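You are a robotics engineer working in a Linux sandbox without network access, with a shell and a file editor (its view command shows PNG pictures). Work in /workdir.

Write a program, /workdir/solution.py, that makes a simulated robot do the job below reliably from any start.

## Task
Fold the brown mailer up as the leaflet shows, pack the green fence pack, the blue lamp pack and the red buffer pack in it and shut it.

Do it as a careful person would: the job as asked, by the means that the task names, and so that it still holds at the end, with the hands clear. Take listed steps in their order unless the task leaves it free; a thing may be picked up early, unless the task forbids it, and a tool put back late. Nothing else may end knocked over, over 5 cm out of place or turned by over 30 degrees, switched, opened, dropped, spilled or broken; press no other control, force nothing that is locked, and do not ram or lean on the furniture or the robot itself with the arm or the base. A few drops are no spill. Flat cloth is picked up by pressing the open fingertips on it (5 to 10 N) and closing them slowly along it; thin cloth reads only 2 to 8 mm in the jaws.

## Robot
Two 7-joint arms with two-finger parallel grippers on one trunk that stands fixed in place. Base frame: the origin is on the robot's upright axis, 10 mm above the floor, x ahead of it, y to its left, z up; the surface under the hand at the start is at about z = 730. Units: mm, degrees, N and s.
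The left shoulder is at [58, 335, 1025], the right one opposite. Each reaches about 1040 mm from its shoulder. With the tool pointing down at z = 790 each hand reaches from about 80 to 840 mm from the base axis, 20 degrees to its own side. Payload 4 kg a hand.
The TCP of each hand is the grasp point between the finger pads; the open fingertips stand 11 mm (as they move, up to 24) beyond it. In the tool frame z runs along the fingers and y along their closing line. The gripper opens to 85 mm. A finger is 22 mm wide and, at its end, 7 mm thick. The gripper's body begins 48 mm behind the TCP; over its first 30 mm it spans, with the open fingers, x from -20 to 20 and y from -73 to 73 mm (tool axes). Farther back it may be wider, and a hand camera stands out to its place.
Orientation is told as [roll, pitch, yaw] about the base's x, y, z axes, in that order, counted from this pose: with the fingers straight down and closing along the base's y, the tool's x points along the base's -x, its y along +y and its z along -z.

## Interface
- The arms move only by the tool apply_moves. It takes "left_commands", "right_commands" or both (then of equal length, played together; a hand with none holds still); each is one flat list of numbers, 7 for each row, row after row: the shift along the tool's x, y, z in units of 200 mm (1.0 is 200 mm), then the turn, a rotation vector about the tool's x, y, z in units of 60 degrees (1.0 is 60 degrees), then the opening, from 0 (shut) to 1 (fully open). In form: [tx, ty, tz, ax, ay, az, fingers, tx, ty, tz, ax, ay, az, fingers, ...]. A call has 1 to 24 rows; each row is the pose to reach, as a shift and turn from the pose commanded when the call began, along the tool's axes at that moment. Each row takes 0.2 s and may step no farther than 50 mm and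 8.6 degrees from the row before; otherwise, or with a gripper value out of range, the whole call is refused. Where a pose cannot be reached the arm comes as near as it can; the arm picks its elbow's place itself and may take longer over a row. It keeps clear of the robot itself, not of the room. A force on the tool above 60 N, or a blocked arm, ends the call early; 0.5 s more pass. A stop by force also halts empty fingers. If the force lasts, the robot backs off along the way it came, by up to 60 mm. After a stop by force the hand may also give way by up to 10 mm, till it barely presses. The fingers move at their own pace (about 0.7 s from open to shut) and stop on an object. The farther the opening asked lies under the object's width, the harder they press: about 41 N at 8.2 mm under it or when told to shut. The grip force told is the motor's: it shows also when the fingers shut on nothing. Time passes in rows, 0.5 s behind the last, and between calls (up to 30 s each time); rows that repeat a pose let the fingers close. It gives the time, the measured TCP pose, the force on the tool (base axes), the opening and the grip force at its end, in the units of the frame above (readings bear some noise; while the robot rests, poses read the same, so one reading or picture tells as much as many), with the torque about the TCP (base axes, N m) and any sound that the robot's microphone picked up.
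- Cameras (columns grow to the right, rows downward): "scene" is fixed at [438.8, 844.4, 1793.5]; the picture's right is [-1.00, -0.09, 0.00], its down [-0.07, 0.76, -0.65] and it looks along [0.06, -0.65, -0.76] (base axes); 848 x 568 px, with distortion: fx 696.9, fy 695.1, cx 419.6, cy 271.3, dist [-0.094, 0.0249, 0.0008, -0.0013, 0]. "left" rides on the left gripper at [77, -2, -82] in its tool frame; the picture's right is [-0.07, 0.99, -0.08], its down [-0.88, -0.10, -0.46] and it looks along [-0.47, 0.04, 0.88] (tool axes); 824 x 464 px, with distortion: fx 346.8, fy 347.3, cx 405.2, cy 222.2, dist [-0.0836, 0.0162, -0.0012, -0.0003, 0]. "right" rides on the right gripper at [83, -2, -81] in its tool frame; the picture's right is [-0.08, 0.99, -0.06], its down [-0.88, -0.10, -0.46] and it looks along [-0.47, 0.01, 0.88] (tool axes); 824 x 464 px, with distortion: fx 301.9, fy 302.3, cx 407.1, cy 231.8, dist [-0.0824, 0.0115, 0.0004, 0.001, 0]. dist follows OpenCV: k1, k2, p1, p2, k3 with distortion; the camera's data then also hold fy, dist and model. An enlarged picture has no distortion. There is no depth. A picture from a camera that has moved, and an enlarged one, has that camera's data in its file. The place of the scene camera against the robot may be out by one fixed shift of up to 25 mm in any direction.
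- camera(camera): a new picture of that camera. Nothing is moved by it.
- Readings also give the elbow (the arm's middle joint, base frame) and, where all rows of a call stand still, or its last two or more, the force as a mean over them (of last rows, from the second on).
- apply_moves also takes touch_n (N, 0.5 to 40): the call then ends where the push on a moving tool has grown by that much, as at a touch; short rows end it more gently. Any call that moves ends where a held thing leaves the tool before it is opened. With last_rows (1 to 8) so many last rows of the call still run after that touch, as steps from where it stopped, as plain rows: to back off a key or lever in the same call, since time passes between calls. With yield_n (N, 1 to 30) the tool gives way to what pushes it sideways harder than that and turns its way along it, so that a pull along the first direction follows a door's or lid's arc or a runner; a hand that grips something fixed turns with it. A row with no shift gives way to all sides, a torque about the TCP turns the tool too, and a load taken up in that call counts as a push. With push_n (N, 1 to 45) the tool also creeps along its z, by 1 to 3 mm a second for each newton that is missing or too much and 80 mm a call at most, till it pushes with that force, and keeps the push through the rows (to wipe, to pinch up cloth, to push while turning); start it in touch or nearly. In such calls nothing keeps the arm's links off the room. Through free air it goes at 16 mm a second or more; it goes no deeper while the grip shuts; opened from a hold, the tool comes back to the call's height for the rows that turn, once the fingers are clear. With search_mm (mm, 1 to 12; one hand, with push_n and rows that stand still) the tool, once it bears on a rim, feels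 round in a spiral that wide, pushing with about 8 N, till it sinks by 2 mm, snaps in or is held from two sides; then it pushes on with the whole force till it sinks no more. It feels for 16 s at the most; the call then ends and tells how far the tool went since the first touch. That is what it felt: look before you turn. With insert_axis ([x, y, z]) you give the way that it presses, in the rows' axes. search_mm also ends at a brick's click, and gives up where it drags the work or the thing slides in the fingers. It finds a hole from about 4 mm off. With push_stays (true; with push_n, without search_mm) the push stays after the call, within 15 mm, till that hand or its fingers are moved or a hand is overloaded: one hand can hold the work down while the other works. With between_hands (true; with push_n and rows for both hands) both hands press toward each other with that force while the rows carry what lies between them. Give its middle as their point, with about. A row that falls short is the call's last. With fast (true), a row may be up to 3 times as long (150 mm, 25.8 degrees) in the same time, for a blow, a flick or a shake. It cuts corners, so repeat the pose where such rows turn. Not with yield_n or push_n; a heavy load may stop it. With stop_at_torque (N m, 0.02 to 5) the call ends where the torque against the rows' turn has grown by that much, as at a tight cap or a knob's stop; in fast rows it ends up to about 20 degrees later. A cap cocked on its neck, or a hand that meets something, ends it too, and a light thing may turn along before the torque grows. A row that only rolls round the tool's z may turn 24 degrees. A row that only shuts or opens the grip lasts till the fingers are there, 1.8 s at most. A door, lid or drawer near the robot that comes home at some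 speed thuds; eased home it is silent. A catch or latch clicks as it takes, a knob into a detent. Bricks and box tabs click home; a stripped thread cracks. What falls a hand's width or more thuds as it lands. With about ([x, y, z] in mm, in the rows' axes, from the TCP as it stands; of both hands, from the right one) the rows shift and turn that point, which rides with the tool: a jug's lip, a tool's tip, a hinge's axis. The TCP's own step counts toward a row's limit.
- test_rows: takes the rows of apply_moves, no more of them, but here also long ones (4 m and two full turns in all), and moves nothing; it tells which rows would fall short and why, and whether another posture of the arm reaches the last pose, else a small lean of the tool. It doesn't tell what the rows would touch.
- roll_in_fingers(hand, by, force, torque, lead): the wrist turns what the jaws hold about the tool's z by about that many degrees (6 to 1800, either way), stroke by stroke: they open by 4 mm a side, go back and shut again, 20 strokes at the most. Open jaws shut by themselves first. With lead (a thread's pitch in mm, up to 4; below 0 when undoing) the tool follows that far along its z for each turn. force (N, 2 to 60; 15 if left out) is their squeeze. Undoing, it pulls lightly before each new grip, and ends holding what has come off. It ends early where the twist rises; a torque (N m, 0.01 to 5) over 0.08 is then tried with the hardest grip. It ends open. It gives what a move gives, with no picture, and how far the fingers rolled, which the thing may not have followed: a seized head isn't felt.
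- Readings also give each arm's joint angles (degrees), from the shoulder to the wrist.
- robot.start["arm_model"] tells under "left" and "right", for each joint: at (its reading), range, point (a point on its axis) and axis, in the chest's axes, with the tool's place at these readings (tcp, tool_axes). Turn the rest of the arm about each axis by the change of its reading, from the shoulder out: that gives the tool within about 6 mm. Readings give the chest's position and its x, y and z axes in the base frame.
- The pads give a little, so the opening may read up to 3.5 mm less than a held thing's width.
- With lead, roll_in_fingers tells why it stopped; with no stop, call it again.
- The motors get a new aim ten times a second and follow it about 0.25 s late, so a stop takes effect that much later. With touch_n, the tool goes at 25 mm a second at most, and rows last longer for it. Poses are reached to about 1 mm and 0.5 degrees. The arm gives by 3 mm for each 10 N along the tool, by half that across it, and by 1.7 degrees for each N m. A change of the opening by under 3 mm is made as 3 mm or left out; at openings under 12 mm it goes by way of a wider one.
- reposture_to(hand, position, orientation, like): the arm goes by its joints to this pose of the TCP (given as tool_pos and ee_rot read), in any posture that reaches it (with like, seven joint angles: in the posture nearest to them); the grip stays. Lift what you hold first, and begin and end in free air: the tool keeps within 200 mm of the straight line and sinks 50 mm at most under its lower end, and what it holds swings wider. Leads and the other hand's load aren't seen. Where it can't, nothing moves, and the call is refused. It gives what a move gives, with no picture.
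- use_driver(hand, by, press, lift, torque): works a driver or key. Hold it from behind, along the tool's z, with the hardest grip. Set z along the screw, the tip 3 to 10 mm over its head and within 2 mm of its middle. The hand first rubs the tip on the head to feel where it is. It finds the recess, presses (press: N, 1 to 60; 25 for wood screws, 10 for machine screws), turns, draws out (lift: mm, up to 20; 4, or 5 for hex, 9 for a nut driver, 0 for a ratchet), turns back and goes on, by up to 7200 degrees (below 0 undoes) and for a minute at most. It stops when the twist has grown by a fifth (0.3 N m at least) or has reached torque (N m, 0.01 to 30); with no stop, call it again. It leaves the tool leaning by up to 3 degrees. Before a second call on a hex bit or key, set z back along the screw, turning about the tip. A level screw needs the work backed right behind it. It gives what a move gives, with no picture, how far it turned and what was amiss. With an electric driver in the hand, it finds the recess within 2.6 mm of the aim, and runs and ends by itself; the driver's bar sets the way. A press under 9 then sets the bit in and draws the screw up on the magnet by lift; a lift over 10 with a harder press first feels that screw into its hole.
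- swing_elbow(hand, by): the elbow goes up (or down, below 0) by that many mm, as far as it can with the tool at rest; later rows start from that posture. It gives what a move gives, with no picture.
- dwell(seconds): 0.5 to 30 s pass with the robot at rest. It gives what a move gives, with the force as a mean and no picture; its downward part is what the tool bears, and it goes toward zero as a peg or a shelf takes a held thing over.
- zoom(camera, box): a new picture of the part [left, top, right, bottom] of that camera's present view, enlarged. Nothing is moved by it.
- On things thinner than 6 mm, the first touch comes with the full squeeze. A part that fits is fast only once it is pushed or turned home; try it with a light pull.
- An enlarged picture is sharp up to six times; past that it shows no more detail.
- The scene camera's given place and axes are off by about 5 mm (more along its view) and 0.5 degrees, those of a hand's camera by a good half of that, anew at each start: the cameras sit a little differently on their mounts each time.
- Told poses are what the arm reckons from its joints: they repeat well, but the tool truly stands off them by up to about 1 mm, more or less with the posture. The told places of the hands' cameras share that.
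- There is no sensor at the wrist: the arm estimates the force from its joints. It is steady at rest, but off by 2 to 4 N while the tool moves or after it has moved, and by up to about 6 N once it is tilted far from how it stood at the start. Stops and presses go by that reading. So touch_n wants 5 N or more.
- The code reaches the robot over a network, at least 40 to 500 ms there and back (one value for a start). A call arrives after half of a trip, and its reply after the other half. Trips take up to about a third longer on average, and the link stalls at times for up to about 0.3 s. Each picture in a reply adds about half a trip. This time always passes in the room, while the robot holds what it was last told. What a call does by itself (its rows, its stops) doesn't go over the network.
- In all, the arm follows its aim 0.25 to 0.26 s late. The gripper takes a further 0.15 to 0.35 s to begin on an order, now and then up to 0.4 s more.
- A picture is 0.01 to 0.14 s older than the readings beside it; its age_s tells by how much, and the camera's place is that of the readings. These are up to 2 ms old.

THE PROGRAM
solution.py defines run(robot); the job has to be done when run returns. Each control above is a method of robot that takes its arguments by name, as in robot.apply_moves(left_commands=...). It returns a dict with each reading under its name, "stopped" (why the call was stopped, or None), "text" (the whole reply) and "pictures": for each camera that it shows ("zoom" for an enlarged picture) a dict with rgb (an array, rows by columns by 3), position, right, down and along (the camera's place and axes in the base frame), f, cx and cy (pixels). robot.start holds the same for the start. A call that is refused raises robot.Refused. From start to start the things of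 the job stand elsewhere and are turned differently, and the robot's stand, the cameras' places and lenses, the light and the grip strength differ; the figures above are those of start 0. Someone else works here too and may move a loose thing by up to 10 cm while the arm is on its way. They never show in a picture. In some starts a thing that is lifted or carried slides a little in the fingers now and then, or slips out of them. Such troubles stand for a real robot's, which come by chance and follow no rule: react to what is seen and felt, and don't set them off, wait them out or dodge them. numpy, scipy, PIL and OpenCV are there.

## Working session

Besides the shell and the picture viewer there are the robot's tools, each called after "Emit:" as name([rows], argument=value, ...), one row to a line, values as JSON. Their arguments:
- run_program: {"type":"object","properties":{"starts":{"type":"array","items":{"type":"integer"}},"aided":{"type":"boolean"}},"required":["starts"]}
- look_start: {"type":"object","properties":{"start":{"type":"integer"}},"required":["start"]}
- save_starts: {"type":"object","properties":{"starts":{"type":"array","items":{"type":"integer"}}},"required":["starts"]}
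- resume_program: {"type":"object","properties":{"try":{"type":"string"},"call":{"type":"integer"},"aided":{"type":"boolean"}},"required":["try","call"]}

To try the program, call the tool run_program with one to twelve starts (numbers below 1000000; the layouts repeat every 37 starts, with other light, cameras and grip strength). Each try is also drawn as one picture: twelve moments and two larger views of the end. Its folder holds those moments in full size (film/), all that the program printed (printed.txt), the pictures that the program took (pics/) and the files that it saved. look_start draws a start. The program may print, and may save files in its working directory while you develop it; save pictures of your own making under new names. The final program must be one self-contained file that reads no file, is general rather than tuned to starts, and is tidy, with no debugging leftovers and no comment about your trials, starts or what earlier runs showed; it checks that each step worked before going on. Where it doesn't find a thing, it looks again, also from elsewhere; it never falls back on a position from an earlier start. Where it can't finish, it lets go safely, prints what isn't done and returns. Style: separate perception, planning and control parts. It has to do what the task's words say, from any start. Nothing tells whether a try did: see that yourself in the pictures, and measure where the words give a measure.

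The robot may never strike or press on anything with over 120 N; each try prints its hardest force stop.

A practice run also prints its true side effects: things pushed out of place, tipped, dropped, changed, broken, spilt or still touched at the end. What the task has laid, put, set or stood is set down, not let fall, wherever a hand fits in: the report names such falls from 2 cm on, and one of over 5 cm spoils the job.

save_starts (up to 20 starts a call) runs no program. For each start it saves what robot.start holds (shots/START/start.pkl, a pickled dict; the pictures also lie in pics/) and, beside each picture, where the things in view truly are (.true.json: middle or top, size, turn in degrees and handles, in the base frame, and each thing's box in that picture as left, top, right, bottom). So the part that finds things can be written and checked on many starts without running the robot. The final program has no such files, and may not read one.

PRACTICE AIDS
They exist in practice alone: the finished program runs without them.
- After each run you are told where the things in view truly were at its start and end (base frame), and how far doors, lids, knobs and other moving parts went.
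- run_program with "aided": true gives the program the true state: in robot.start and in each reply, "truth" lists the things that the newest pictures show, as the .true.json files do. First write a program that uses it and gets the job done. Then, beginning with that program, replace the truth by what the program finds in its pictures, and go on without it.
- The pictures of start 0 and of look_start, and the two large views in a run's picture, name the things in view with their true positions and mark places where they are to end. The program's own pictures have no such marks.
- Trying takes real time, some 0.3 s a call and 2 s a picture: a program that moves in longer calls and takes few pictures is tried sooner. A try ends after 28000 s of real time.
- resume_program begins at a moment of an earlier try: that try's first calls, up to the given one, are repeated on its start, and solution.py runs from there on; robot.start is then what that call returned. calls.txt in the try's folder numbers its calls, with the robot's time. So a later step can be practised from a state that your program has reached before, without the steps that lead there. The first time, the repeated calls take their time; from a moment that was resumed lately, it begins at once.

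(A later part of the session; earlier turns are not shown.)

Emit:
run_program(starts=[3,4,11,8,9,10], aided=true)

```text
start 3: the program ran to its end; ended at 750 s after 395 calls; force stops 0; side effects: none; picture: runs/064_start3/film.png
truly, at the start (base frame, mm): brown mailer middle [484.0, 88.0, 746.0], turned -114.0 degrees; green fence pack middle [464.0, 444.0, 753.0], turned -73.0 degrees; brown mailer inside top [487.0, 87.0, 747.0], turned -114.0 degrees; blue lamp pack middle [439.0, -224.0, 752.0], turned -99.0 degrees; red buffer pack middle [326.0, 451.0, 753.0], turned -67.0 degrees; brown mailer left inner wall middle [575.0, 293.0, 746.0], turned to 0.0 degrees (shut 90.0, open 0.0); brown mailer left front ear middle [450.0, 247.0, 746.0], turned to -0.0 degrees (shut 90.0, open 0.0); brown mailer left wall top middle [559.0, 257.0, 746.0], turned to 0.0 degrees (shut 90.0, open 0.0); brown mailer left outer wall middle [543.0, 220.0, 746.0], turned to -0.0 degrees (shut 90.0, open 0.0); blue plug middle [520.0, 599.0, 751.0], turned 77.0 degrees; brown mailer right front ear middle [343.0, 8.0, 746.0], turned to -0.0 degrees (shut 90.0, open 0.0); brown mailer right outer wall middle [425.0, -44.0, 746.0], turned to -0.0 degrees (shut 90.0, open 0.0); brown mailer right wall top middle [408.0, -80.0, 746.0], turned to 0.0 degrees (shut 90.0, open 0.0); brown mailer right inner wall middle [392.0, -116.0, 746.0], turned to 0.0 degrees (shut 90.0, open 0.0); red plug middle [618.0, 596.0, 751.0], turned -165.0 degrees; yellow plug middle [526.0, 642.0, 751.0], turned 101.0 degrees
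truly, at the end (base frame, mm): brown mailer middle [515.0, 2.0, 746.0], turned -92.0 degrees; green fence pack middle [538.0, 39.0, 756.0], turned -90.0 degrees; brown mailer inside top [519.0, 2.0, 747.0], turned -92.0 degrees; blue lamp pack middle [439.0, -224.0, 752.0], turned -99.0 degrees; red buffer pack middle [326.0, 451.0, 753.0], turned -67.0 degrees; brown mailer tuck flap middle [513.0, 2.0, 956.0], turned to 0.1 degrees (shut 90.0, open 0.0); brown mailer lid middle [552.0, 1.0, 873.0], turned to 25.7 degrees (shut 90.0, open 0.0); brown mailer left lid wing middle [556.0, 124.0, 873.0], turned to -1.2 degrees (shut 90.0, open 0.0); brown mailer left wall top middle [518.0, 106.0, 819.0], turned to 94.7 degrees (shut 90.0, open 0.0); brown mailer right lid wing middle [547.0, -123.0, 872.0], turned to 2.1 degrees (shut 90.0, open 0.0); brown mailer back wall middle [576.0, 0.0, 783.0], turned to 89.0 degrees (shut 90.0, open 0.0); brown mailer right wall top middle [512.0, -102.0, 819.0], turned to 93.7 degrees (shut 90.0, open 0.0); brown mailer left inner wall middle [518.0, 102.0, 782.0], turned to 84.7 degrees (shut 90.0, open 0.0); brown mailer left back ear middle [552.0, 105.0, 782.0], turned to 89.5 degrees (shut 90.0, open 0.0); brown mailer left outer wall middle [518.0, 109.0, 783.0], turned to 89.7 degrees (shut 90.0, open 0.0); brown mailer front wall middle [454.0, 4.0, 782.0], turned to 89.4 degrees (shut 90.0, open 0.0)
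truly, parts that move: brown mailer left inner wall turns from 90 (shut) to 0 (open) degrees: 0 at the start, -0.2 to 99.6 on the way, 84.7 at the end; brown mailer left front ear turns from 90 (shut) to 0 (open) degrees: -0 at the start, -17.9 to 152.3 on the way, 89.5 at the end; brown mailer left wall top turns from 90 (shut) to 0 (open) degrees: 0 at the start, 0 to 99.5 on the way, 94.7 at the end; brown mailer left outer wall turns from 90 (shut) to 0 (open) degrees: -0 at the start, -0 to 90.3 on the way, 89.7 at the end; brown mailer right front ear turns from 90 (shut) to 0 (open) degrees: -0 at the start, -17.9 to 150.6 on the way, 89.5 at the end; brown mailer right outer wall turns from 90 (shut) to 0 (open) degrees: -0 at the start, -0 to 90.3 on the way, 89.6 at the end; brown mailer right wall top turns from 90 (shut) to 0 (open) degrees: 0 at the start, 0 to 99.5 on the way, 93.7 at the end; brown mailer right inner wall turns from 90 (shut) to 0 (open) degrees: 0 at the start, 0 to 100.8 on the way, 85.7 at the end
x=484 y=87 yaw=-114 L=215 W=121 H=74 [-0.4 -0.7 -0.8 -0.2  0.3  0.3]
 1a@44 F=85 ;  interrupted: the left hand does not hold what it should
 2a@57 F=79 B~0 lid~-1 lw~0 rw=1 ; 2b@82 F=82 B=46 lid=1 lw~2 rw=4 ; 3a@96 B=80 lid=1 ; 4a@103 ; 4a@116 B=77 x=493 y=101 yaw=-90 ; 5a@133 F=78 B=73 lfe=90 lbe=89 ; 6a@149 rfe=90 rbe=90 ; 7a@168 F=83 lo=40 ; 8a@187 ro=41 ; 9a@194 ; 9a@206 x=492 y=21 yaw=-90 ; 10a@220 B=80 ; 10a@252 F=89 B=88 ro=90 rt=94 ri~90 click; 11a@280 F~87 B=89 lo=90 lt=95 li=85 click;  interrupted: the left hand does not hold what it should
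 12a@302 ;  interrupted: something is in the way
 12a@327 lid=26(-15) lw=-1(+17) rw=2(+21) ; 12a@349 lid=26(-8) lw=-1(+14) rw=2(+14) ;  interrupted: the green pack is no longer where it was
  interrupted: the green pack is no longer where it was
  interrupted: the green pack is no longer where it was
Not done: put the green pack in, put the blue pack in, put the red pack in, fold the tuck flap, fold the left wing, fold the right wing, shut the lid

start 4: the program ran to its end; ended at 1317 s after 554 calls; force stops 0; side effects: blue lamp pack was let fall 4 cm into its place; picture: runs/064_start4/film.png
truly, at the start (base frame, mm): brown mailer middle [386.0, -65.0, 746.0], turned -79.0 degrees; green fence pack middle [320.0, 275.0, 753.0], turned -82.0 degrees; brown mailer inside top [391.0, -64.0, 748.0], turned -79.0 degrees; blue lamp pack middle [390.0, 289.0, 752.0], turned -79.0 degrees; red buffer pack middle [333.0, -420.0, 752.0], turned -64.0 degrees; brown mailer left lid wing middle [561.0, 91.0, 746.0], turned to 0.0 degrees (shut 90.0, open 0.0); brown mailer left back ear middle [459.0, 83.0, 746.0], turned to 0.0 degrees (shut 90.0, open 0.0); brown mailer right back ear middle [511.0, -174.0, 746.0], turned to 0.0 degrees (shut 90.0, open 0.0); red plug middle [619.0, 314.0, 751.0], turned 3.0 degrees; brown mailer left inner wall middle [344.0, 143.0, 746.0], turned to 0.0 degrees (shut 90.0, open 0.0); brown mailer right outer wall middle [414.0, -201.0, 746.0], turned to 0.0 degrees (shut 90.0, open 0.0); brown mailer left wall top middle [352.0, 107.0, 746.0], turned to 0.0 degrees (shut 90.0, open 0.0); brown mailer right wall top middle [421.0, -238.0, 746.0], turned to 0.0 degrees (shut 90.0, open 0.0); brown mailer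 right lid wing middle [608.0, -142.0, 746.0], turned to 0.0 degrees (shut 90.0, open 0.0); brown mailer left outer wall middle [359.0, 71.0, 746.0], turned to 0.0 degrees (shut 90.0, open 0.0); brown mailer right inner wall middle [428.0, -274.0, 746.0], turned to 0.0 degrees (shut 90.0, open 0.0)
truly, at the end (base frame, mm): brown mailer middle [540.0, -26.0, 746.0], turned -113.0 degrees; green fence pack middle [530.0, -45.0, 756.0], turned -108.0 degrees; brown mailer inside top [544.0, -28.0, 748.0], turned -113.0 degrees; blue lamp pack middle [531.0, 53.0, 791.0], turned -102.0 degrees; red buffer pack middle [518.0, -66.0, 771.0], turned -105.0 degrees; brown mailer right lid wing middle [504.0, -112.0, 839.0], turned to 91.0 degrees (shut 90.0, open 0.0); brown mailer left lid wing middle [574.0, 53.0, 839.0], turned to 105.9 degrees (shut 90.0, open 0.0); brown mailer right wall top middle [501.0, -120.0, 814.0], turned to 93.7 degrees (shut 90.0, open 0.0); brown mailer left wall top middle [579.0, 67.0, 814.0], turned to 94.8 degrees (shut 90.0, open 0.0); brown mailer tuck flap middle [485.0, -3.0, 886.0], turned to 71.8 degrees (shut 90.0, open 0.0); brown mailer left front ear middle [545.0, 82.0, 779.0], turned to 89.6 degrees (shut 90.0, open 0.0); brown mailer right outer wall middle [499.0, -123.0, 781.0], turned to 89.6 degrees (shut 90.0, open 0.0); brown mailer lid middle [555.0, -33.0, 858.0], turned to 48.0 degrees (shut 90.0, open 0.0); brown mailer right inner wall middle [502.0, -116.0, 780.0], turned to 85.7 degrees (shut 90.0, open 0.0); brown mailer left outer wall middle [580.0, 70.0, 781.0], turned to 89.6 degrees (shut 90.0, open 0.0); red plug middle [619.0, 314.0, 751.0], turned 3.0 degrees
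truly, parts that move: brown mailer left lid wing turns from 90 (shut) to 0 (open) degrees: 0 at the start, 0 to 155.7 on the way, 105.9 at the end; brown mailer left back ear turns from 90 (shut) to 0 (open) degrees: 0 at the start, -9 to 147.4 on the way, 89.6 at the end; brown mailer right back ear turns from 90 (shut) to 0 (open) degrees: 0 at the start, -9 to 151 on the way, 89.6 at the end; brown mailer left inner wall turns from 90 (shut) to 0 (open) degrees: 0 at the start, 0 to 99.7 on the way, 84.5 at the end; brown mailer right outer wall turns from 90 (shut) to 0 (open) degrees: 0 at the start, 0 to 90.4 on the way, 89.6 at the end; brown mailer left wall top turns from 90 (shut) to 0 (open) degrees: 0 at the start, -0.5 to 99.3 on the way, 94.8 at the end; brown mailer right wall top turns from 90 (shut) to 0 (open) degrees: 0 at the start, -0.2 to 99.4 on the way, 93.7 at the end; brown mailer right lid wing turns from 90 (shut) to 0 (open) degrees: 0 at the start, 0 to 156.2 on the way, 91 at the end
   ! 15 right hand OOR: row 4 (row 4: joint 1, 6 at its end (1 is at the shoulder); short by 8.0 mm and 2.0 degrees)
x=387 y=-66 yaw=-79 L=209 W=136 H=68 [ 1.2 -0.8 -0.1  0.4 -0.2 -0.1]
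 1a@43 F=85 ; 2a@68 B=46 lid~1 lw=6 rw=1 ; 3a@81 B=81 lid=1 ; 4a@88 ; 4a@102 F=82 B=77 x=488 y=-29 yaw=-90 ; 5a@119 F=79 B=76 lfe=91 lbe=88 ; 6a@136 rfe=90 rbe=90 ; 7a@155 F=83 lo=42 ; 8a@174 ro=41 ; 10a@188 B=81 ; 10a@219 F=90 B=88 lo=90 lt=93 li~91 click; 11a@247 F~88 B=89 ro=90 rt=95 ri=85 click; 12a@271 ;  interrupted: the left hand does not hold what it should
 13a@291 ;  interrupted: something is in the way
 13a@304 ;  interrupted: something is in the way
 13a@317 ;  interrupted: something is in the way
 13a@330 ; 13a@341 ; 14a@365 ; 15a@389 lid=-1 tuck=60 ; 16a@406 lw=93 ; 17a@424 rw=93 ; 18a@449 lid=42 tuck=72 lw=114(-15) ; 18b@470 lid=9 tuck=58 ; 18b@494 B=91 lid=67 tuck=104 lw=126(-25) ;   stop 498 stopped in row 22 (left hand): the arm was blocked (forearm on something outside); the com
  interrupted: stopped in row 22 (left hand): the arm was blocked (forearm on something outside); the commanded pose is now the measured one
   stop 499 stopped in row 6 (left hand): the arm was blocked; the commanded pose is now the measured 
 18c@504 lid=67 tuck=104 lw=125(-24) ; 18c@520 lid=65 tuck=104 lw=112(-11) ;   stop 525 stopped in row 22 (left hand): the arm was blocked (forearm on something outside); the com
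  interrupted: stopped in row 22 (left hand): the arm was blocked (forearm on something outside); the commanded pose is now the measured one
   stop 526 stopped in row 6 (left hand): the arm was blocked (forearm on something outside); the comm
 18d@531 lid=65 tuck=104 lw=112(-11) ; 18d@554 lid=48 tuck=72 ;Not done: shut the lid

start 11: the program ran to its end; ended at 912 s after 428 calls; force stops 0; side effects: none; picture: runs/064_start11/film.png
truly, at the start (base frame, mm): brown mailer middle [568.0, 118.0, 740.0], turned -67.0 degrees; green fence pack middle [554.0, -185.0, 748.0], turned 104.0 degrees; brown mailer inside top [572.0, 119.0, 742.0], turned -67.0 degrees; blue lamp pack middle [413.0, 470.0, 747.0], turned -83.0 degrees; red buffer pack middle [550.0, 428.0, 747.0], turned 128.0 degrees; brown mailer left inner wall middle [483.0, 319.0, 740.0], turned to 0.0 degrees (shut 90.0, open 0.0); brown mailer left wall top middle [498.0, 285.0, 740.0], turned to 0.0 degrees (shut 90.0, open 0.0); brown mailer front wall middle [481.0, 81.0, 740.0], turned to 0.0 degrees (shut 90.0, open 0.0); brown mailer left outer wall middle [513.0, 249.0, 740.0], turned to -0.0 degrees (shut 90.0, open 0.0); brown mailer right front ear middle [533.0, -40.0, 740.0], turned to -0.0 degrees (shut 90.0, open 0.0); brown mailer left back ear middle [604.0, 276.0, 740.0], turned to 0.0 degrees (shut 90.0, open 0.0); brown mailer left front ear middle [430.0, 203.0, 740.0], turned to -0.0 degrees (shut 90.0, open 0.0); brown mailer left lid wing middle [695.0, 305.0, 740.0], turned to 0.0 degrees (shut 90.0, open 0.0); blue plug middle [625.0, 548.0, 745.0], turned 79.0 degrees; brown mailer right outer wall middle [624.0, -14.0, 740.0], turned to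 -0.0 degrees (shut 90.0, open 0.0); brown mailer right wall top middle [639.0, -49.0, 740.0], turned to 0.0 degrees (shut 90.0, open 0.0)
truly, at the end (base frame, mm): brown mailer left wall top middle [559.0, 150.0, 810.0], turned to 93.4 degrees (shut 90.0, open 0.0); brown mailer right wall top middle [563.0, -59.0, 810.0], turned to 92.5 degrees (shut 90.0, open 0.0); brown mailer left outer wall middle [559.0, 154.0, 775.0], turned to 89.6 degrees (shut 90.0, open 0.0); brown mailer left lid wing middle [560.0, 141.0, 782.0], turned to 92.7 degrees (shut 90.0, open 0.0); brown mailer right outer wall middle [563.0, -63.0, 775.0], turned to 89.6 degrees (shut 90.0, open 0.0); brown mailer right lid wing middle [564.0, -50.0, 782.0], turned to 93.2 degrees (shut 90.0, open 0.0); brown mailer left inner wall middle [559.0, 147.0, 775.0], turned to 86.0 degrees (shut 90.0, open 0.0); brown mailer right inner wall middle [563.0, -55.0, 775.0], turned to 86.9 degrees (shut 90.0, open 0.0); brown mailer lid middle [561.0, 46.0, 807.0], turned to 91.1 degrees (shut 90.0, open 0.0); brown mailer back wall middle [621.0, 47.0, 775.0], turned to 91.1 degrees (shut 90.0, open 0.0); brown mailer front wall middle [499.0, 44.0, 775.0], turned to 89.3 degrees (shut 90.0, open 0.0); brown mailer tuck flap middle [502.0, 44.0, 774.0], turned to 88.5 degrees (shut 90.0, open 0.0); green t-shirt middle [748.0, -386.0, 771.0], its own corners (two of the hem, then the upper outer ends) [[827.0, -376.0, 740.0], [755.0, -389.0, 740.0], [693.0, -291.0, 740.0], [808.0, -459.0, 740.0]], the middle of its top edge [663.0, -369.0, 744.0], 20% lying open; blue plug middle [625.0, 548.0, 745.0], turned 79.0 degrees; red plug middle [696.0, 542.0, 745.0], turned 176.0 degrees; yellow plug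 middle [653.0, 577.0, 745.0], turned 153.0 degrees
truly, parts that move: brown mailer left inner wall turns from 90 (shut) to 0 (open) degrees: 0 at the start, 0 to 99.6 on the way, 86 at the end; brown mailer left wall top turns from 90 (shut) to 0 (open) degrees: 0 at the start, 0 to 99.2 on the way, 93.4 at the end; brown mailer front wall turns from 90 (shut) to 0 (open) degrees: 0 at the start, 0 to 141.1 on the way, 89.3 at the end; brown mailer left outer wall turns from 90 (shut) to 0 (open) degrees: -0 at the start, -0.1 to 90.3 on the way, 89.6 at the end; brown mailer right front ear turns from 90 (shut) to 0 (open) degrees: -0 at the start, -12.5 to 151.7 on the way, 89.5 at the end; brown mailer left back ear turns from 90 (shut) to 0 (open) degrees: 0 at the start, -6.8 to 149.9 on the way, 89.5 at the end; brown mailer left front ear turns from 90 (shut) to 0 (open) degrees: -0 at the start, -12.5 to 151 on the way, 89.5 at the end; brown mailer left lid wing turns from 90 (shut) to 0 (open) degrees: 0 at the start, 0 to 155.7 on the way, 92.7 at the end
x=568 y=117 yaw=-67 L=215 W=122 H=70 [ 0.1 -0.8  0.8 -0.1 -0.6  0.7]
 1a@44 F=84 ; 2a@70 B=46 lid=1 lw=8 rw~2 ; 3a@84 B=80 lid=1 ; 4a@91 ; 4a@104 B=77 x=568 y=36 yaw=-74 ; 5a@122 F=78 B=74 lfe=90 lbe=89 ; 6a@140 rfe=90 rbe=89 ; 7a@159 F=83 lo=41 ; 8a@178 ro=41 ; 9a@185 ; 9a@198 x=549 y=54 yaw=-90 ; 10a@213 B=81 ; 10a@249 F=91 B=89 lo=90 lt=93 li=86 click; 11a@277 F~89 B=89 ro=90 rt=93 ri=87 click; 12a@301 ; 13a@324 ; 14a@346 ; 15a@370 lid=-1 tuck=60 ; 16a@387 lw=93 ; 17a@405 rw=93 ; 18a@428 lid=91(+8) tuck=88 ;The mailer is folded, packed and shut.

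start 8: the program ran to its end; ended at 794 s after 403 calls; force stops 0; side effects: none; picture: runs/064_start8/film.png
truly, at the start (base frame, mm): brown mailer middle [447.0, 47.0, 735.0], turned -96.0 degrees; green fence pack middle [403.0, 382.0, 742.0], turned -77.0 degrees; brown mailer inside top [451.0, 46.0, 736.0], turned -96.0 degrees; blue lamp pack middle [432.0, -298.0, 742.0], turned -91.0 degrees; red buffer pack middle [292.0, 401.0, 742.0], turned -83.0 degrees; brown mailer right back ear middle [528.0, -94.0, 735.0], turned to 0.0 degrees (shut 90.0, open 0.0); brown mailer right lid wing middle [623.0, -92.0, 735.0], turned to 0.0 degrees (shut 90.0, open 0.0); brown mailer right outer wall middle [434.0, -94.0, 735.0], turned to 0.0 degrees (shut 90.0, open 0.0); brown mailer right wall top middle [430.0, -131.0, 735.0], turned to 0.0 degrees (shut 90.0, open 0.0); brown mailer back wall middle [542.0, 38.0, 735.0], turned to -0.0 degrees (shut 90.0, open 0.0); brown mailer right inner wall middle [427.0, -166.0, 735.0], turned to 0.0 degrees (shut 90.0, open 0.0); brown mailer lid middle [635.0, 29.0, 735.0], turned to -0.0 degrees (shut 90.0, open 0.0); brown mailer left inner wall middle [468.0, 260.0, 735.0], turned to 0.0 degrees (shut 90.0, open 0.0); brown mailer left wall top middle [464.0, 224.0, 735.0], turned to 0.0 degrees (shut 90.0, open 0.0); brown mailer right front ear middle [341.0, -76.0, 735.0], turned to -0.0 degrees (shut 90.0, open 0.0); brown mailer left outer wall middle [461.0, 188.0, 735.0], turned to 0.0 degrees (shut 90.0, open 0.0)
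truly, at the end (base frame, mm): brown mailer right wall top middle [499.0, -76.0, 801.0], turned to 87.2 degrees (shut 90.0, open 0.0); brown mailer left wall top middle [489.0, 134.0, 801.0], turned to 93.6 degrees (shut 90.0, open 0.0); brown mailer right outer wall middle [500.0, -80.0, 768.0], turned to 89.6 degrees (shut 90.0, open 0.0); brown mailer left outer wall middle [488.0, 137.0, 768.0], turned to 89.6 degrees (shut 90.0, open 0.0); brown mailer right lid wing middle [500.0, -67.0, 774.0], turned to 93.2 degrees (shut 90.0, open 0.0); brown mailer left lid wing middle [490.0, 124.0, 774.0], turned to 93.1 degrees (shut 90.0, open 0.0); brown mailer right inner wall middle [499.0, -72.0, 769.0], turned to 92.2 degrees (shut 90.0, open 0.0); brown mailer left inner wall middle [489.0, 130.0, 768.0], turned to 85.7 degrees (shut 90.0, open 0.0); brown mailer lid middle [494.0, 29.0, 799.0], turned to 91.0 degrees (shut 90.0, open 0.0); brown mailer back wall middle [555.0, 32.0, 768.0], turned to 91.1 degrees (shut 90.0, open 0.0); brown mailer front wall middle [432.0, 25.0, 768.0], turned to 89.2 degrees (shut 90.0, open 0.0); brown mailer tuck flap middle [435.0, 26.0, 767.0], turned to 88.6 degrees (shut 90.0, open 0.0); blue plug middle [440.0, 488.0, 740.0], turned 95.0 degrees; green t-shirt middle [675.0, -429.0, 765.0], its own corners (two of the hem, then the upper outer ends) [[753.0, -416.0, 735.0], [682.0, -432.0, 734.0], [616.0, -336.0, 734.0], [737.0, -500.0, 734.0]], the middle of its top edge [590.0, -415.0, 738.0], 20% lying open; red plug middle [617.0, 504.0, 740.0], turned 65.0 degrees; yellow plug middle [542.0, 533.0, 740.0], turned 77.0 degrees
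truly, parts that move: brown mailer right back ear turns from 90 (shut) to 0 (open) degrees: 0 at the start, -6.7 to 151.9 on the way, 89.6 at the end; brown mailer right lid wing turns from 90 (shut) to 0 (open) degrees: 0 at the start, 0 to 156.3 on the way, 93.2 at the end; brown mailer right outer wall turns from 90 (shut) to 0 (open) degrees: 0 at the start, 0 to 90.4 on the way, 89.6 at the end; brown mailer right wall top turns from 90 (shut) to 0 (open) degrees: 0 at the start, -0.1 to 89.9 on the way, 87.2 at the end; brown mailer back wall turns from 90 (shut) to 0 (open) degrees: -0 at the start, -0 to 138.9 on the way, 91.1 at the end; brown mailer right inner wall turns from 90 (shut) to 0 (open) degrees: 0 at the start, 0 to 102.4 on the way, 92.2 at the end; brown mailer lid turns from 90 (shut) to 0 (open) degrees: -0 at the start, -3.6 to 91 on the way, 91 at the end; brown mailer left inner wall turns from 90 (shut) to 0 (open) degrees: 0 at the start, 0 to 98.8 on the way, 85.7 at the end
x=447 y=47 yaw=-96 L=217 W=124 H=67 [ 0.2  0.1 -0.8  0.5  0.5  0.2]
 1a@43 F=84 ; 2a@69 B=47 lid~2 lw=1 rw=7 ; 3a@83 B=80 lid~3 ; 4a@90 ; 4a@103 B=77 x=489 y=29 yaw=-90 ; 5a@119 F=78 B=74 lfe=89 lbe=89 ; 6a@135 rfe=89 rbe=91 ; 7a@153 F=83 lo=41 ; 8a@171 ro=41 ; 10a@185 B=80 ; 10a@219 F=91 B=88 ro=90 rt=89 ri=91 click; 11a@247 F~89 B=89 lo=90 lt=94 li=85 click; 12a@270 ; 13a@294 ; 14a@321 ; 15a@345 lid~-1 tuck=60 ; 16a@362 lw=93 ; 17a@380 rw=93 ; 18a@403 B=91 lid=91(+6) tuck=89 ;The mailer is folded, packed and shut.

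start 9: the program ran to its end; ended at 860 s after 401 calls; force stops 0; side effects: none; picture: runs/064_start9/film.png
truly, at the start (base frame, mm): brown mailer middle [433.0, -39.0, 738.0], turned -85.0 degrees; green fence pack middle [469.0, 331.0, 745.0], turned 71.0 degrees; brown mailer inside top [437.0, -38.0, 739.0], turned -85.0 degrees; blue lamp pack middle [371.0, 307.0, 744.0], turned 68.0 degrees; red buffer pack middle [390.0, -352.0, 745.0], turned -97.0 degrees; brown mailer left inner wall middle [412.0, 185.0, 738.0], turned to 0.0 degrees (shut 90.0, open 0.0); brown mailer left wall top middle [416.0, 145.0, 738.0], turned to 0.0 degrees (shut 90.0, open 0.0); brown mailer left back ear middle [523.0, 105.0, 738.0], turned to 0.0 degrees (shut 90.0, open 0.0); brown mailer left outer wall middle [420.0, 105.0, 738.0], turned to 0.0 degrees (shut 90.0, open 0.0); blue plug middle [547.0, 411.0, 743.0], turned 113.0 degrees; red plug middle [591.0, 391.0, 743.0], turned 88.0 degrees; brown mailer right outer wall middle [445.0, -183.0, 738.0], turned to 0.0 degrees (shut 90.0, open 0.0); brown mailer right wall top middle [449.0, -223.0, 738.0], turned to 0.0 degrees (shut 90.0, open 0.0); brown mailer left lid wing middle [628.0, 104.0, 738.0], turned to 0.0 degrees (shut 90.0, open 0.0); brown mailer right back ear middle [547.0, -163.0, 738.0], turned to 0.0 degrees (shut 90.0, open 0.0); yellow plug middle [580.0, 432.0, 743.0], turned -49.0 degrees
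truly, at the end (base frame, mm): brown mailer right wall top middle [492.0, -126.0, 811.0], turned to 93.2 degrees (shut 90.0, open 0.0); brown mailer left wall top middle [489.0, 83.0, 811.0], turned to 93.1 degrees (shut 90.0, open 0.0); brown mailer right outer wall middle [492.0, -129.0, 775.0], turned to 89.6 degrees (shut 90.0, open 0.0); brown mailer right lid wing middle [493.0, -116.0, 781.0], turned to 92.9 degrees (shut 90.0, open 0.0); brown mailer left outer wall middle [489.0, 87.0, 775.0], turned to 89.6 degrees (shut 90.0, open 0.0); brown mailer left lid wing middle [490.0, 73.0, 781.0], turned to 93.1 degrees (shut 90.0, open 0.0); brown mailer right inner wall middle [492.0, -122.0, 775.0], turned to 86.2 degrees (shut 90.0, open 0.0); brown mailer left inner wall middle [489.0, 79.0, 775.0], turned to 86.3 degrees (shut 90.0, open 0.0); brown mailer lid middle [491.0, -21.0, 809.0], turned to 91.0 degrees (shut 90.0, open 0.0); brown mailer back wall middle [557.0, -20.0, 775.0], turned to 91.0 degrees (shut 90.0, open 0.0); red plug middle [591.0, 391.0, 743.0], turned 88.0 degrees; blue plug middle [547.0, 411.0, 743.0], turned 113.0 degrees; brown mailer tuck flap middle [425.0, -22.0, 773.0], turned to 88.7 degrees (shut 90.0, open 0.0); brown mailer front wall middle [422.0, -22.0, 774.0], turned to 89.3 degrees (shut 90.0, open 0.0); yellow plug middle [580.0, 432.0, 743.0], turned -49.0 degrees; green plug middle [656.0, 431.0, 743.0], turned 164.0 degrees
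truly, parts that move: brown mailer left inner wall turns from 90 (shut) to 0 (open) degrees: 0 at the start, 0 to 103.3 on the way, 86.3 at the end; brown mailer left wall top turns from 90 (shut) to 0 (open) degrees: 0 at the start, 0 to 99.4 on the way, 93.1 at the end; brown mailer left back ear turns from 90 (shut) to 0 (open) degrees: 0 at the start, -8 to 148.6 on the way, 89.6 at the end; brown mailer left outer wall turns from 90 (shut) to 0 (open) degrees: 0 at the start, -0.1 to 90.3 on the way, 89.6 at the end; brown mailer right outer wall turns from 90 (shut) to 0 (open) degrees: 0 at the start, 0 to 90.3 on the way, 89.6 at the end; brown mailer right wall top turns from 90 (shut) to 0 (open) degrees: 0 at the start, 0 to 99.5 on the way, 93.2 at the end; brown mailer left lid wing turns from 90 (shut) to 0 (open) degrees: 0 at the start, 0 to 156.4 on the way, 93.1 at the end; brown mailer right back ear turns from 90 (shut) to 0 (open) degrees: 0 at the start, -8 to 151.3 on the way, 89.6 at the end
x=432 y=-37 yaw=-85 L=216 W=136 H=74 [-1.4  1.7 -0.6 -0.   0.8  0.6]
 1a@43 F=84 ; 2a@69 B=45 lid~1 lw=1 rw=1 ; 3a@83 B=80 lid~3 ; 4a@90 ; 4a@102 B=77 x=490 y=-22 yaw=-90 ; 5a@119 F=78 B=73 lfe=90 lbe=88 ; 6a@135 rfe=91 rbe=90 ; 7a@154 F=83 lo=41 ; 8a@173 ro=41 ; 10a@187 B=80 ; 10a@220 F=90 B=88 lo=90 lt=94 li~92 click; 11a@248 F~89 B=89 ro=90 rt=95 ri=85 click; 12a@272 ; 13a@295 ; 14a@319 ; 15a@343 lid~-3 tuck=61 ; 16a@360 lw=93 ; 17a@378 rw=93 ; 18a@401 lid=91(+26) tuck=89 ;The mailer is folded, packed and shut.

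start 10: the program ran to its end; ended at 937 s after 427 calls; force stops 0; side effects: none; picture: runs/064_start10/film.png
truly, at the start (base frame, mm): brown mailer middle [469.0, -114.0, 743.0], turned -95.0 degrees; green fence pack middle [470.0, 225.0, 751.0], turned -106.0 degrees; brown mailer inside top [473.0, -114.0, 745.0], turned -95.0 degrees; blue lamp pack middle [583.0, 239.0, 750.0], turned -86.0 degrees; red buffer pack middle [343.0, -458.0, 750.0], turned -130.0 degrees; brown mailer left inner wall middle [490.0, 112.0, 743.0], turned to 0.0 degrees (shut 90.0, open 0.0); brown mailer left wall top middle [486.0, 72.0, 743.0], turned to 0.0 degrees (shut 90.0, open 0.0); brown mailer left outer wall middle [483.0, 31.0, 743.0], turned to 0.0 degrees (shut 90.0, open 0.0); brown mailer left back ear middle [579.0, 9.0, 743.0], turned to 0.0 degrees (shut 90.0, open 0.0); brown mailer left front ear middle [384.0, 27.0, 743.0], turned to -0.0 degrees (shut 90.0, open 0.0); brown mailer left lid wing middle [677.0, -8.0, 743.0], turned to 0.0 degrees (shut 90.0, open 0.0); brown mailer right outer wall middle [456.0, -258.0, 743.0], turned to 0.0 degrees (shut 90.0, open 0.0); brown mailer right wall top middle [452.0, -299.0, 743.0], turned to 0.0 degrees (shut 90.0, open 0.0); brown mailer right inner wall middle [448.0, -339.0, 743.0], turned to 0.0 degrees (shut 90.0, open 0.0); brown mailer right back ear middle [555.0, -254.0, 743.0], turned to 0.0 degrees (shut 90.0, open 0.0); brown mailer right front ear middle [360.0, -236.0, 743.0], turned to -0.0 degrees (shut 90.0, open 0.0)
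truly, at the end (base frame, mm): brown mailer left wall top middle [488.0, 94.0, 818.0], turned to 93.7 degrees (shut 90.0, open 0.0); brown mailer right wall top middle [504.0, -115.0, 818.0], turned to 93.6 degrees (shut 90.0, open 0.0); brown mailer left outer wall middle [488.0, 97.0, 781.0], turned to 89.7 degrees (shut 90.0, open 0.0); brown mailer right outer wall middle [504.0, -118.0, 781.0], turned to 89.7 degrees (shut 90.0, open 0.0); brown mailer left lid wing middle [490.0, 84.0, 788.0], turned to 93.5 degrees (shut 90.0, open 0.0); brown mailer right lid wing middle [504.0, -105.0, 788.0], turned to 93.1 degrees (shut 90.0, open 0.0); brown mailer left inner wall middle [488.0, 90.0, 781.0], turned to 85.7 degrees (shut 90.0, open 0.0); brown mailer right inner wall middle [504.0, -111.0, 781.0], turned to 85.9 degrees (shut 90.0, open 0.0); brown mailer lid middle [496.0, -11.0, 816.0], turned to 91.1 degrees (shut 90.0, open 0.0); blue plug middle [675.0, 303.0, 748.0], turned 97.0 degrees; brown mailer back wall middle [557.0, -6.0, 781.0], turned to 91.0 degrees (shut 90.0, open 0.0); brown mailer front wall middle [434.0, -16.0, 780.0], turned to 89.3 degrees (shut 90.0, open 0.0); brown mailer tuck flap middle [437.0, -15.0, 779.0], turned to 88.5 degrees (shut 90.0, open 0.0); red plug middle [745.0, 242.0, 748.0], turned -103.0 degrees; yellow plug middle [746.0, 299.0, 748.0], turned -168.0 degrees; green plug middle [819.0, 280.0, 748.0], turned -147.0 degrees
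truly, parts that move: brown mailer left inner wall turns from 90 (shut) to 0 (open) degrees: 0 at the start, 0 to 98.8 on the way, 85.7 at the end; brown mailer left wall top turns from 90 (shut) to 0 (open) degrees: 0 at the start, 0 to 99.6 on the way, 93.7 at the end; brown mailer left outer wall turns from 90 (shut) to 0 (open) degrees: 0 at the start, 0 to 90.3 on the way, 89.7 at the end; brown mailer left back ear turns from 90 (shut) to 0 (open) degrees: 0 at the start, -6.9 to 149.7 on the way, 89.6 at the end; brown mailer left front ear turns from 90 (shut) to 0 (open) degrees: -0 at the start, -17.1 to 151.3 on the way, 89.6 at the end; brown mailer left lid wing turns from 90 (shut) to 0 (open) degrees: 0 at the start, 0 to 157.4 on the way, 93.5 at the end; brown mailer right outer wall turns from 90 (shut) to 0 (open) degrees: 0 at the start, -0.1 to 90.3 on the way, 89.7 at the end; brown mailer right wall top turns from 90 (shut) to 0 (open) degrees: 0 at the start, 0 to 99.6 on the way, 93.6 at the end
x=470 y=-114 yaw=-95 L=215 W=124 H=75 [ 0.6  0.1  0.4 -0.4  0.5 -0. ]
 1a@42 F=85 ; 2a@67 F=82 B=45 lid~2 lw=1 rw=7 ; 3a@81 B=80 lid~3 ; 4a@88 ; 4a@101 B=77 x=490 y=-113 yaw=-90 ; 5a@118 F=78 B=72 lfe=90 lbe=89 ; 6a@134 rfe=89 rbe=90 ; 7a@153 F=83 lo=40 ; 8a@173 ro=40 ; 9a@180 ; 9a@192 x=493 y=-14 yaw=-90 ; 10a@207 B=80 ; 10a@240 F=90 B=88 ro=90 rt=94 ri=86 click; 11a@268 F~88 B=89 lo=90 lt=95 li=85 click; 12a@292 ; 13a@314 ; 14a@345 ; 15a@369 lid~-1 tuck=61 ; 16a@386 lw=94 ; 17a@404 rw=93 ; 18a@427 lid=91(+6) tuck=88 ;The mailer is folded, packed and shut.
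```

```bash
cd /workdir && dev/t 064s3 12 0 | cut -c1-230 | head -80; cat src/11_perception.py
```

```text
12 put the green pack in 0
281 
286  L[-421,-24,120]g85.0f[0,1,-1]
288  L[-422,-24,34]g70.0f[-1,0,-3]
289  L[-422,-25,5]g70.0f[-1,1,-2]
290  L[-422,-25,5]g55.2/16f[0,1,-3]
291  L[-422,-25,31]g55.2/16f[-2,0,-6]
293  L[0,-1,106]g51.6f[-3,0,-5]
294  L[-1,0,106]g48.8f[-3,-1,-5] x=494
295  L[-1,0,105]g45.6f[-3,0,-5]
296  L[-1,0,105]g42.8f[-3,0,-5] lid=-1
297  L[-1,-1,205]g42.8f[1,0,-6]
298  L[-1,-1,205]g42.8f[2,0,-5]
299 
303  L[-203,-32,185]g84.8f[-2,0,-3]
305  L[-93,-34,185]g84.8f[-1,0,-3]
307  L[-105,7,169]g84.8f[-1,1,-3]
308  L[-105,11,119]g71.6/5f[-3,1,13] B=85 x=505 y=23 lw=-4 lid=60 rw=2
309  L[-104,14,121]g70.4/2f[-3,1,4] B=88 lid=55
310  L[-105,11,217]g70.0f[-1,-1,-3] x=494 lw=-1 lid=26
311  L[-105,11,217]g70.0f[-1,0,-4]
312 
315 
318 
321 
324 
328  L[-204,-36,182]g84.8f[1,3,-1]
330  L[-93,-35,181]g84.8f[-2,-1,-1] y=14 yaw=-91 B=89
332  L[-93,-35,182]g84.8f[-2,-1,-1]
334 
337 
340 
343 
346 
def measure_blank(state, views):
    """Place and size of the flat blank, and with them the errors in the cameras' given places."""
    spreads = {"x": 50, "y": 50, "z": 10, "yaw": 20, "L": 12, "W": 8, "H": 8}
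    state = refine(state, views, spreads, reaches=(20, 12, 8))
    for hand in HAND.values():
        spreads.update(zip(mount_keys(hand), (3, 3, 5, 0.3, 0.3, 0.3)))
        state.update(dict.fromkeys(mount_keys(hand), 0.0))
    return refine(state, views, spreads)


def ear_angle(state, views, key):
    """Ears are seen against other card, so their angle is the one that puts their outline on a change of shade."""
    index = list(posed_panels(state)).index(key)

    def contrast(angle):
        steps = []
        for view in views:
            edges = visible_edges(view, {**state, key: angle}, against_card=True)
            if len(edges.pixel):
                inside, outside = (sample(view.rgb, (edges.pixel + out * edges.normal)[None])[0] + 8 for out in (-2, 2))
                steps += list(np.minimum(np.abs(np.log(inside / outside)).max(1), 0.3)[edges.panel == index])
        return sum(steps) / (len(steps) + 10)

    return float(max(range(-12, 125, 3), key=contrast))


def track(before, outcomes, views):
    """The mailer's state after a step that led to one of these outcomes, or to nothing."""
    changing = list(dict.fromkeys(key for outcome in outcomes for key in outcome if key not in PLACE))
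    folds = [key for key in changing if not key.endswith("ear")]
    settled = [key for key in posed_panels(before) if before[key] and not key.endswith(("ear", "top", "inner"))]
    spreads = {**PLACE, **dict.fromkeys(settled, 6), **dict.fromkeys(folds, 15)}
    score = partial(overlap, views=views)

    def fit(guesses):
        guess = max((climb(one, views, PLACE, levels=3) for one in guesses), key=score)
        return refine(climb(guess, views, {**PLACE, **dict.fromkeys(folds, 16)}, levels=3), views, spreads, guess)

    guesses = [{**before, **outcome} for outcome in outcomes] + [before]
    state = fit(guesses)
    if support(state, views) < 0.8:
        moved = [{**one, "x": one["x"] + x, "y": one["y"] + y, "yaw": one["yaw"] + yaw} for one in guesses
                 for x in range(-100, 101, 50) for y in range(-100, 101, 50) for yaw in range(-40, 41, 20)]
        state = max(state, fit(sorted(moved, key=score)[-4:]), key=partial(support, views=views))
    return {**state, **{key: ear_angle(state, views, key) for key in changing if key not in folds}}


def pack_axes(pack):
    """The directions of a pack's length, width and height, as columns."""
    return rot(Z, pack.yaw) @ rot(V, -pack.pitch)


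def colour_mask(view, colour):
    """The pixels of a pack's colour; glare makes them both brighter and paler."""
    hue = np.array(PACK_COLOURS[colour])
    along = (view.warm * hue[0] + view.green * hue[1]) / (hue @ hue)
    across = (view.green * hue[0] - view.warm * hue[1]) / (hue @ hue)
    glare = np.clip(view.rgb.min(2) / 90, 1, 2)
    return ((along * glare > 0.33) & (np.abs(across) < 0.45 * along) & (view.card < 0.5)).astype(np.uint8)


def colour_blobs(view, colour, level):
    """Outlines of the patches of a pack's colour that enclose a white label; thin things that touch them are left out."""
    def disc(radius):
        return cv2.getStructuringElement(cv2.MORPH_ELLIPSE, (int(radius * view.focal[0] / (view.origin[2] - level)) * 2 + 1,) * 2)

    def outlines(mask):
        return cv2.findContours(mask, cv2.RETR_EXTERNAL, cv2.CHAIN_APPROX_NONE)[0]

    def has_label(outline):
        inside = cv2.fillPoly(np.zeros_like(coloured), [outline], 1) > 0
        rim = white[inside & (coloured > 0)]
        return len(rim) > 0.15 * inside.sum() and np.mean(white[inside] > 1.2 * np.percentile(rim, 30) + 45) > 0.12

    coloured, white = colour_mask(view, colour), view.rgb.min(2).astype(np.uint8)
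    label = (white > 1.05 * cv2.medianBlur(white, 121) + 10) & (cv2.dilate(coloured, disc(20)) > 0)
    found = []
    for mask in (coloured, coloured | label):
        mask = cv2.morphologyEx(mask, cv2.MORPH_CLOSE, np.ones((5, 5)))
        cv2.drawContours(mask, outlines(mask), -1, 1, cv2.FILLED)
        mask &= cv2.dilate(cv2.morphologyEx(mask, cv2.MORPH_OPEN, disc(12)), np.ones((5, 5)))
        found += [outline[:, 0] for outline in outlines(mask) if has_label(outline)]
    return found


def pack_misfit(pack, view, outline, state):
    """How many pixels outside the pack's picture each point of the outline lies."""
    cube = np.array([[x, y, z] for x in SIDES for y in SIDES for z in SIDES]) / 2
    pixels = view.project(cube * pack[5:] @ pack_axes(pack).T + pack[:3], state)
    hull = pixels[cv2.convexHull(pixels.astype(np.float32), returnPoints=False).ravel()]
    normals = (np.roll(hull, -1, 0) - hull)[:, ::-1] * [1, -1]
    normals /= np.linalg.norm(normals, axis=1, keepdims=True) + 1e-9
    return (outline @ normals.T - (hull * normals).sum(1)).max(1)


def fit_flat_pack(view, outline, state):
    """The share of an outline that a cuboid on the table explains, and that cuboid."""
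    def pack(x, y, yaw, length, width, height):
        return Pack(x, y, state["z"] + height / 2, yaw, 0.0, length, width, height)

    def misfit(values):
        return np.r_[pack_misfit(pack(*values), view, outline, state), 3 * (values[5] - PACK_HEIGHT)]

    middle, sides, turn = cv2.minAreaRect(view.on_level(outline, state["z"] + 10, state)[:, :2].astype(np.float32))
    guess = [*middle, turn + 90 * (sides[0] < sides[1]), max(sides), min(sides), PACK_HEIGHT]
    fit = least_squares(misfit, guess, loss="soft_l1", max_nfev=30)
    return np.mean(np.abs(fit.fun) < 2), pack(*fit.x)


def find_pack(views, colour, state, least_share):
    """The pack of this colour that lies flat on the table in these views, or None."""
    fits = [fit_flat_pack(view, outline, state) for view in views for outline in colour_blobs(view, colour, state["z"])]
    fits = [(share + pack.width / 50, pack) for share, pack in fits
            if share > least_share and 35 < pack.width < 65 and 1.55 < pack.length / pack.width < 2.6
            and abs(pack.height - PACK_HEIGHT) < 4]
    return max(fits, default=(0, None))[1]


def find_fallen_pack(views, colour, size, state):
    """A pack of known size that two views show at any height and slope, or None."""
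    def misfit(values, outlines):
        return np.concatenate([pack_misfit(Pack(*values, *size), *seen, state) for seen in zip(views, outlines)])

    fits = []
    for outlines in product(*(colour_blobs(view, colour, state["z"]) for view in views)):
        first, second = (view.on_level(outline, state["z"] + 35, state).mean(0) for view, outline in zip(views, outlines))
        for yaw, pitch in ((0, -50), (0, 0), (0, 50), (60, 0), (120, 0)) if np.linalg.norm(first - second) < 60 else ():
            guess = [*(first + second) / 2, state["yaw"] + yaw, pitch]
            fit = least_squares(misfit, guess, args=(outlines,), loss="soft_l1", max_nfev=40)
            fits.append((np.mean(np.abs(fit.fun) < 2), Pack(*fit.x, *size)))
    return max((fit for fit in fits if fit[0] > 0.4), default=(0, None))[1]


def in_tray(colour, state, views, below):
    """Whether a pack's colour shows in the tray, on top of so many packs."""
    u, v = np.meshgrid(np.arange(12, state["L"] - 12, 2) - state["L"] / 2, np.arange(4, state["W"] - 4, 2) - state["W"] / 2)
    grid = np.stack([u, v, np.full(u.shape, CARD + (below + 1) * PACK_HEIGHT)], -1)
    grid = grid @ rot(Z, state["yaw"]).T + [state["x"], state["y"], state["z"]]
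    return any(4 * sample(colour_mask(view, colour), view.project(grid, state)).sum() > 600 for view in views)


def clutter(view, state):
    """Points (x, y) of the table on which coloured things other than card lie."""
    coloured = (np.hypot(view.warm, 2 * view.green) > 0.55) & (view.card < 0.5) & (view.rgb.max(2) > 50)
    coloured = cv2.morphologyEx((coloured * view.clear).astype(np.uint8), cv2.MORPH_OPEN, np.ones((3, 3)))
    pixels = np.argwhere(coloured[::2, ::2])[:, ::-1] * 2
    return view.on_level(pixels, state["z"] + 10, state)[:, :2] if len(pixels) else np.zeros((0, 2))
```

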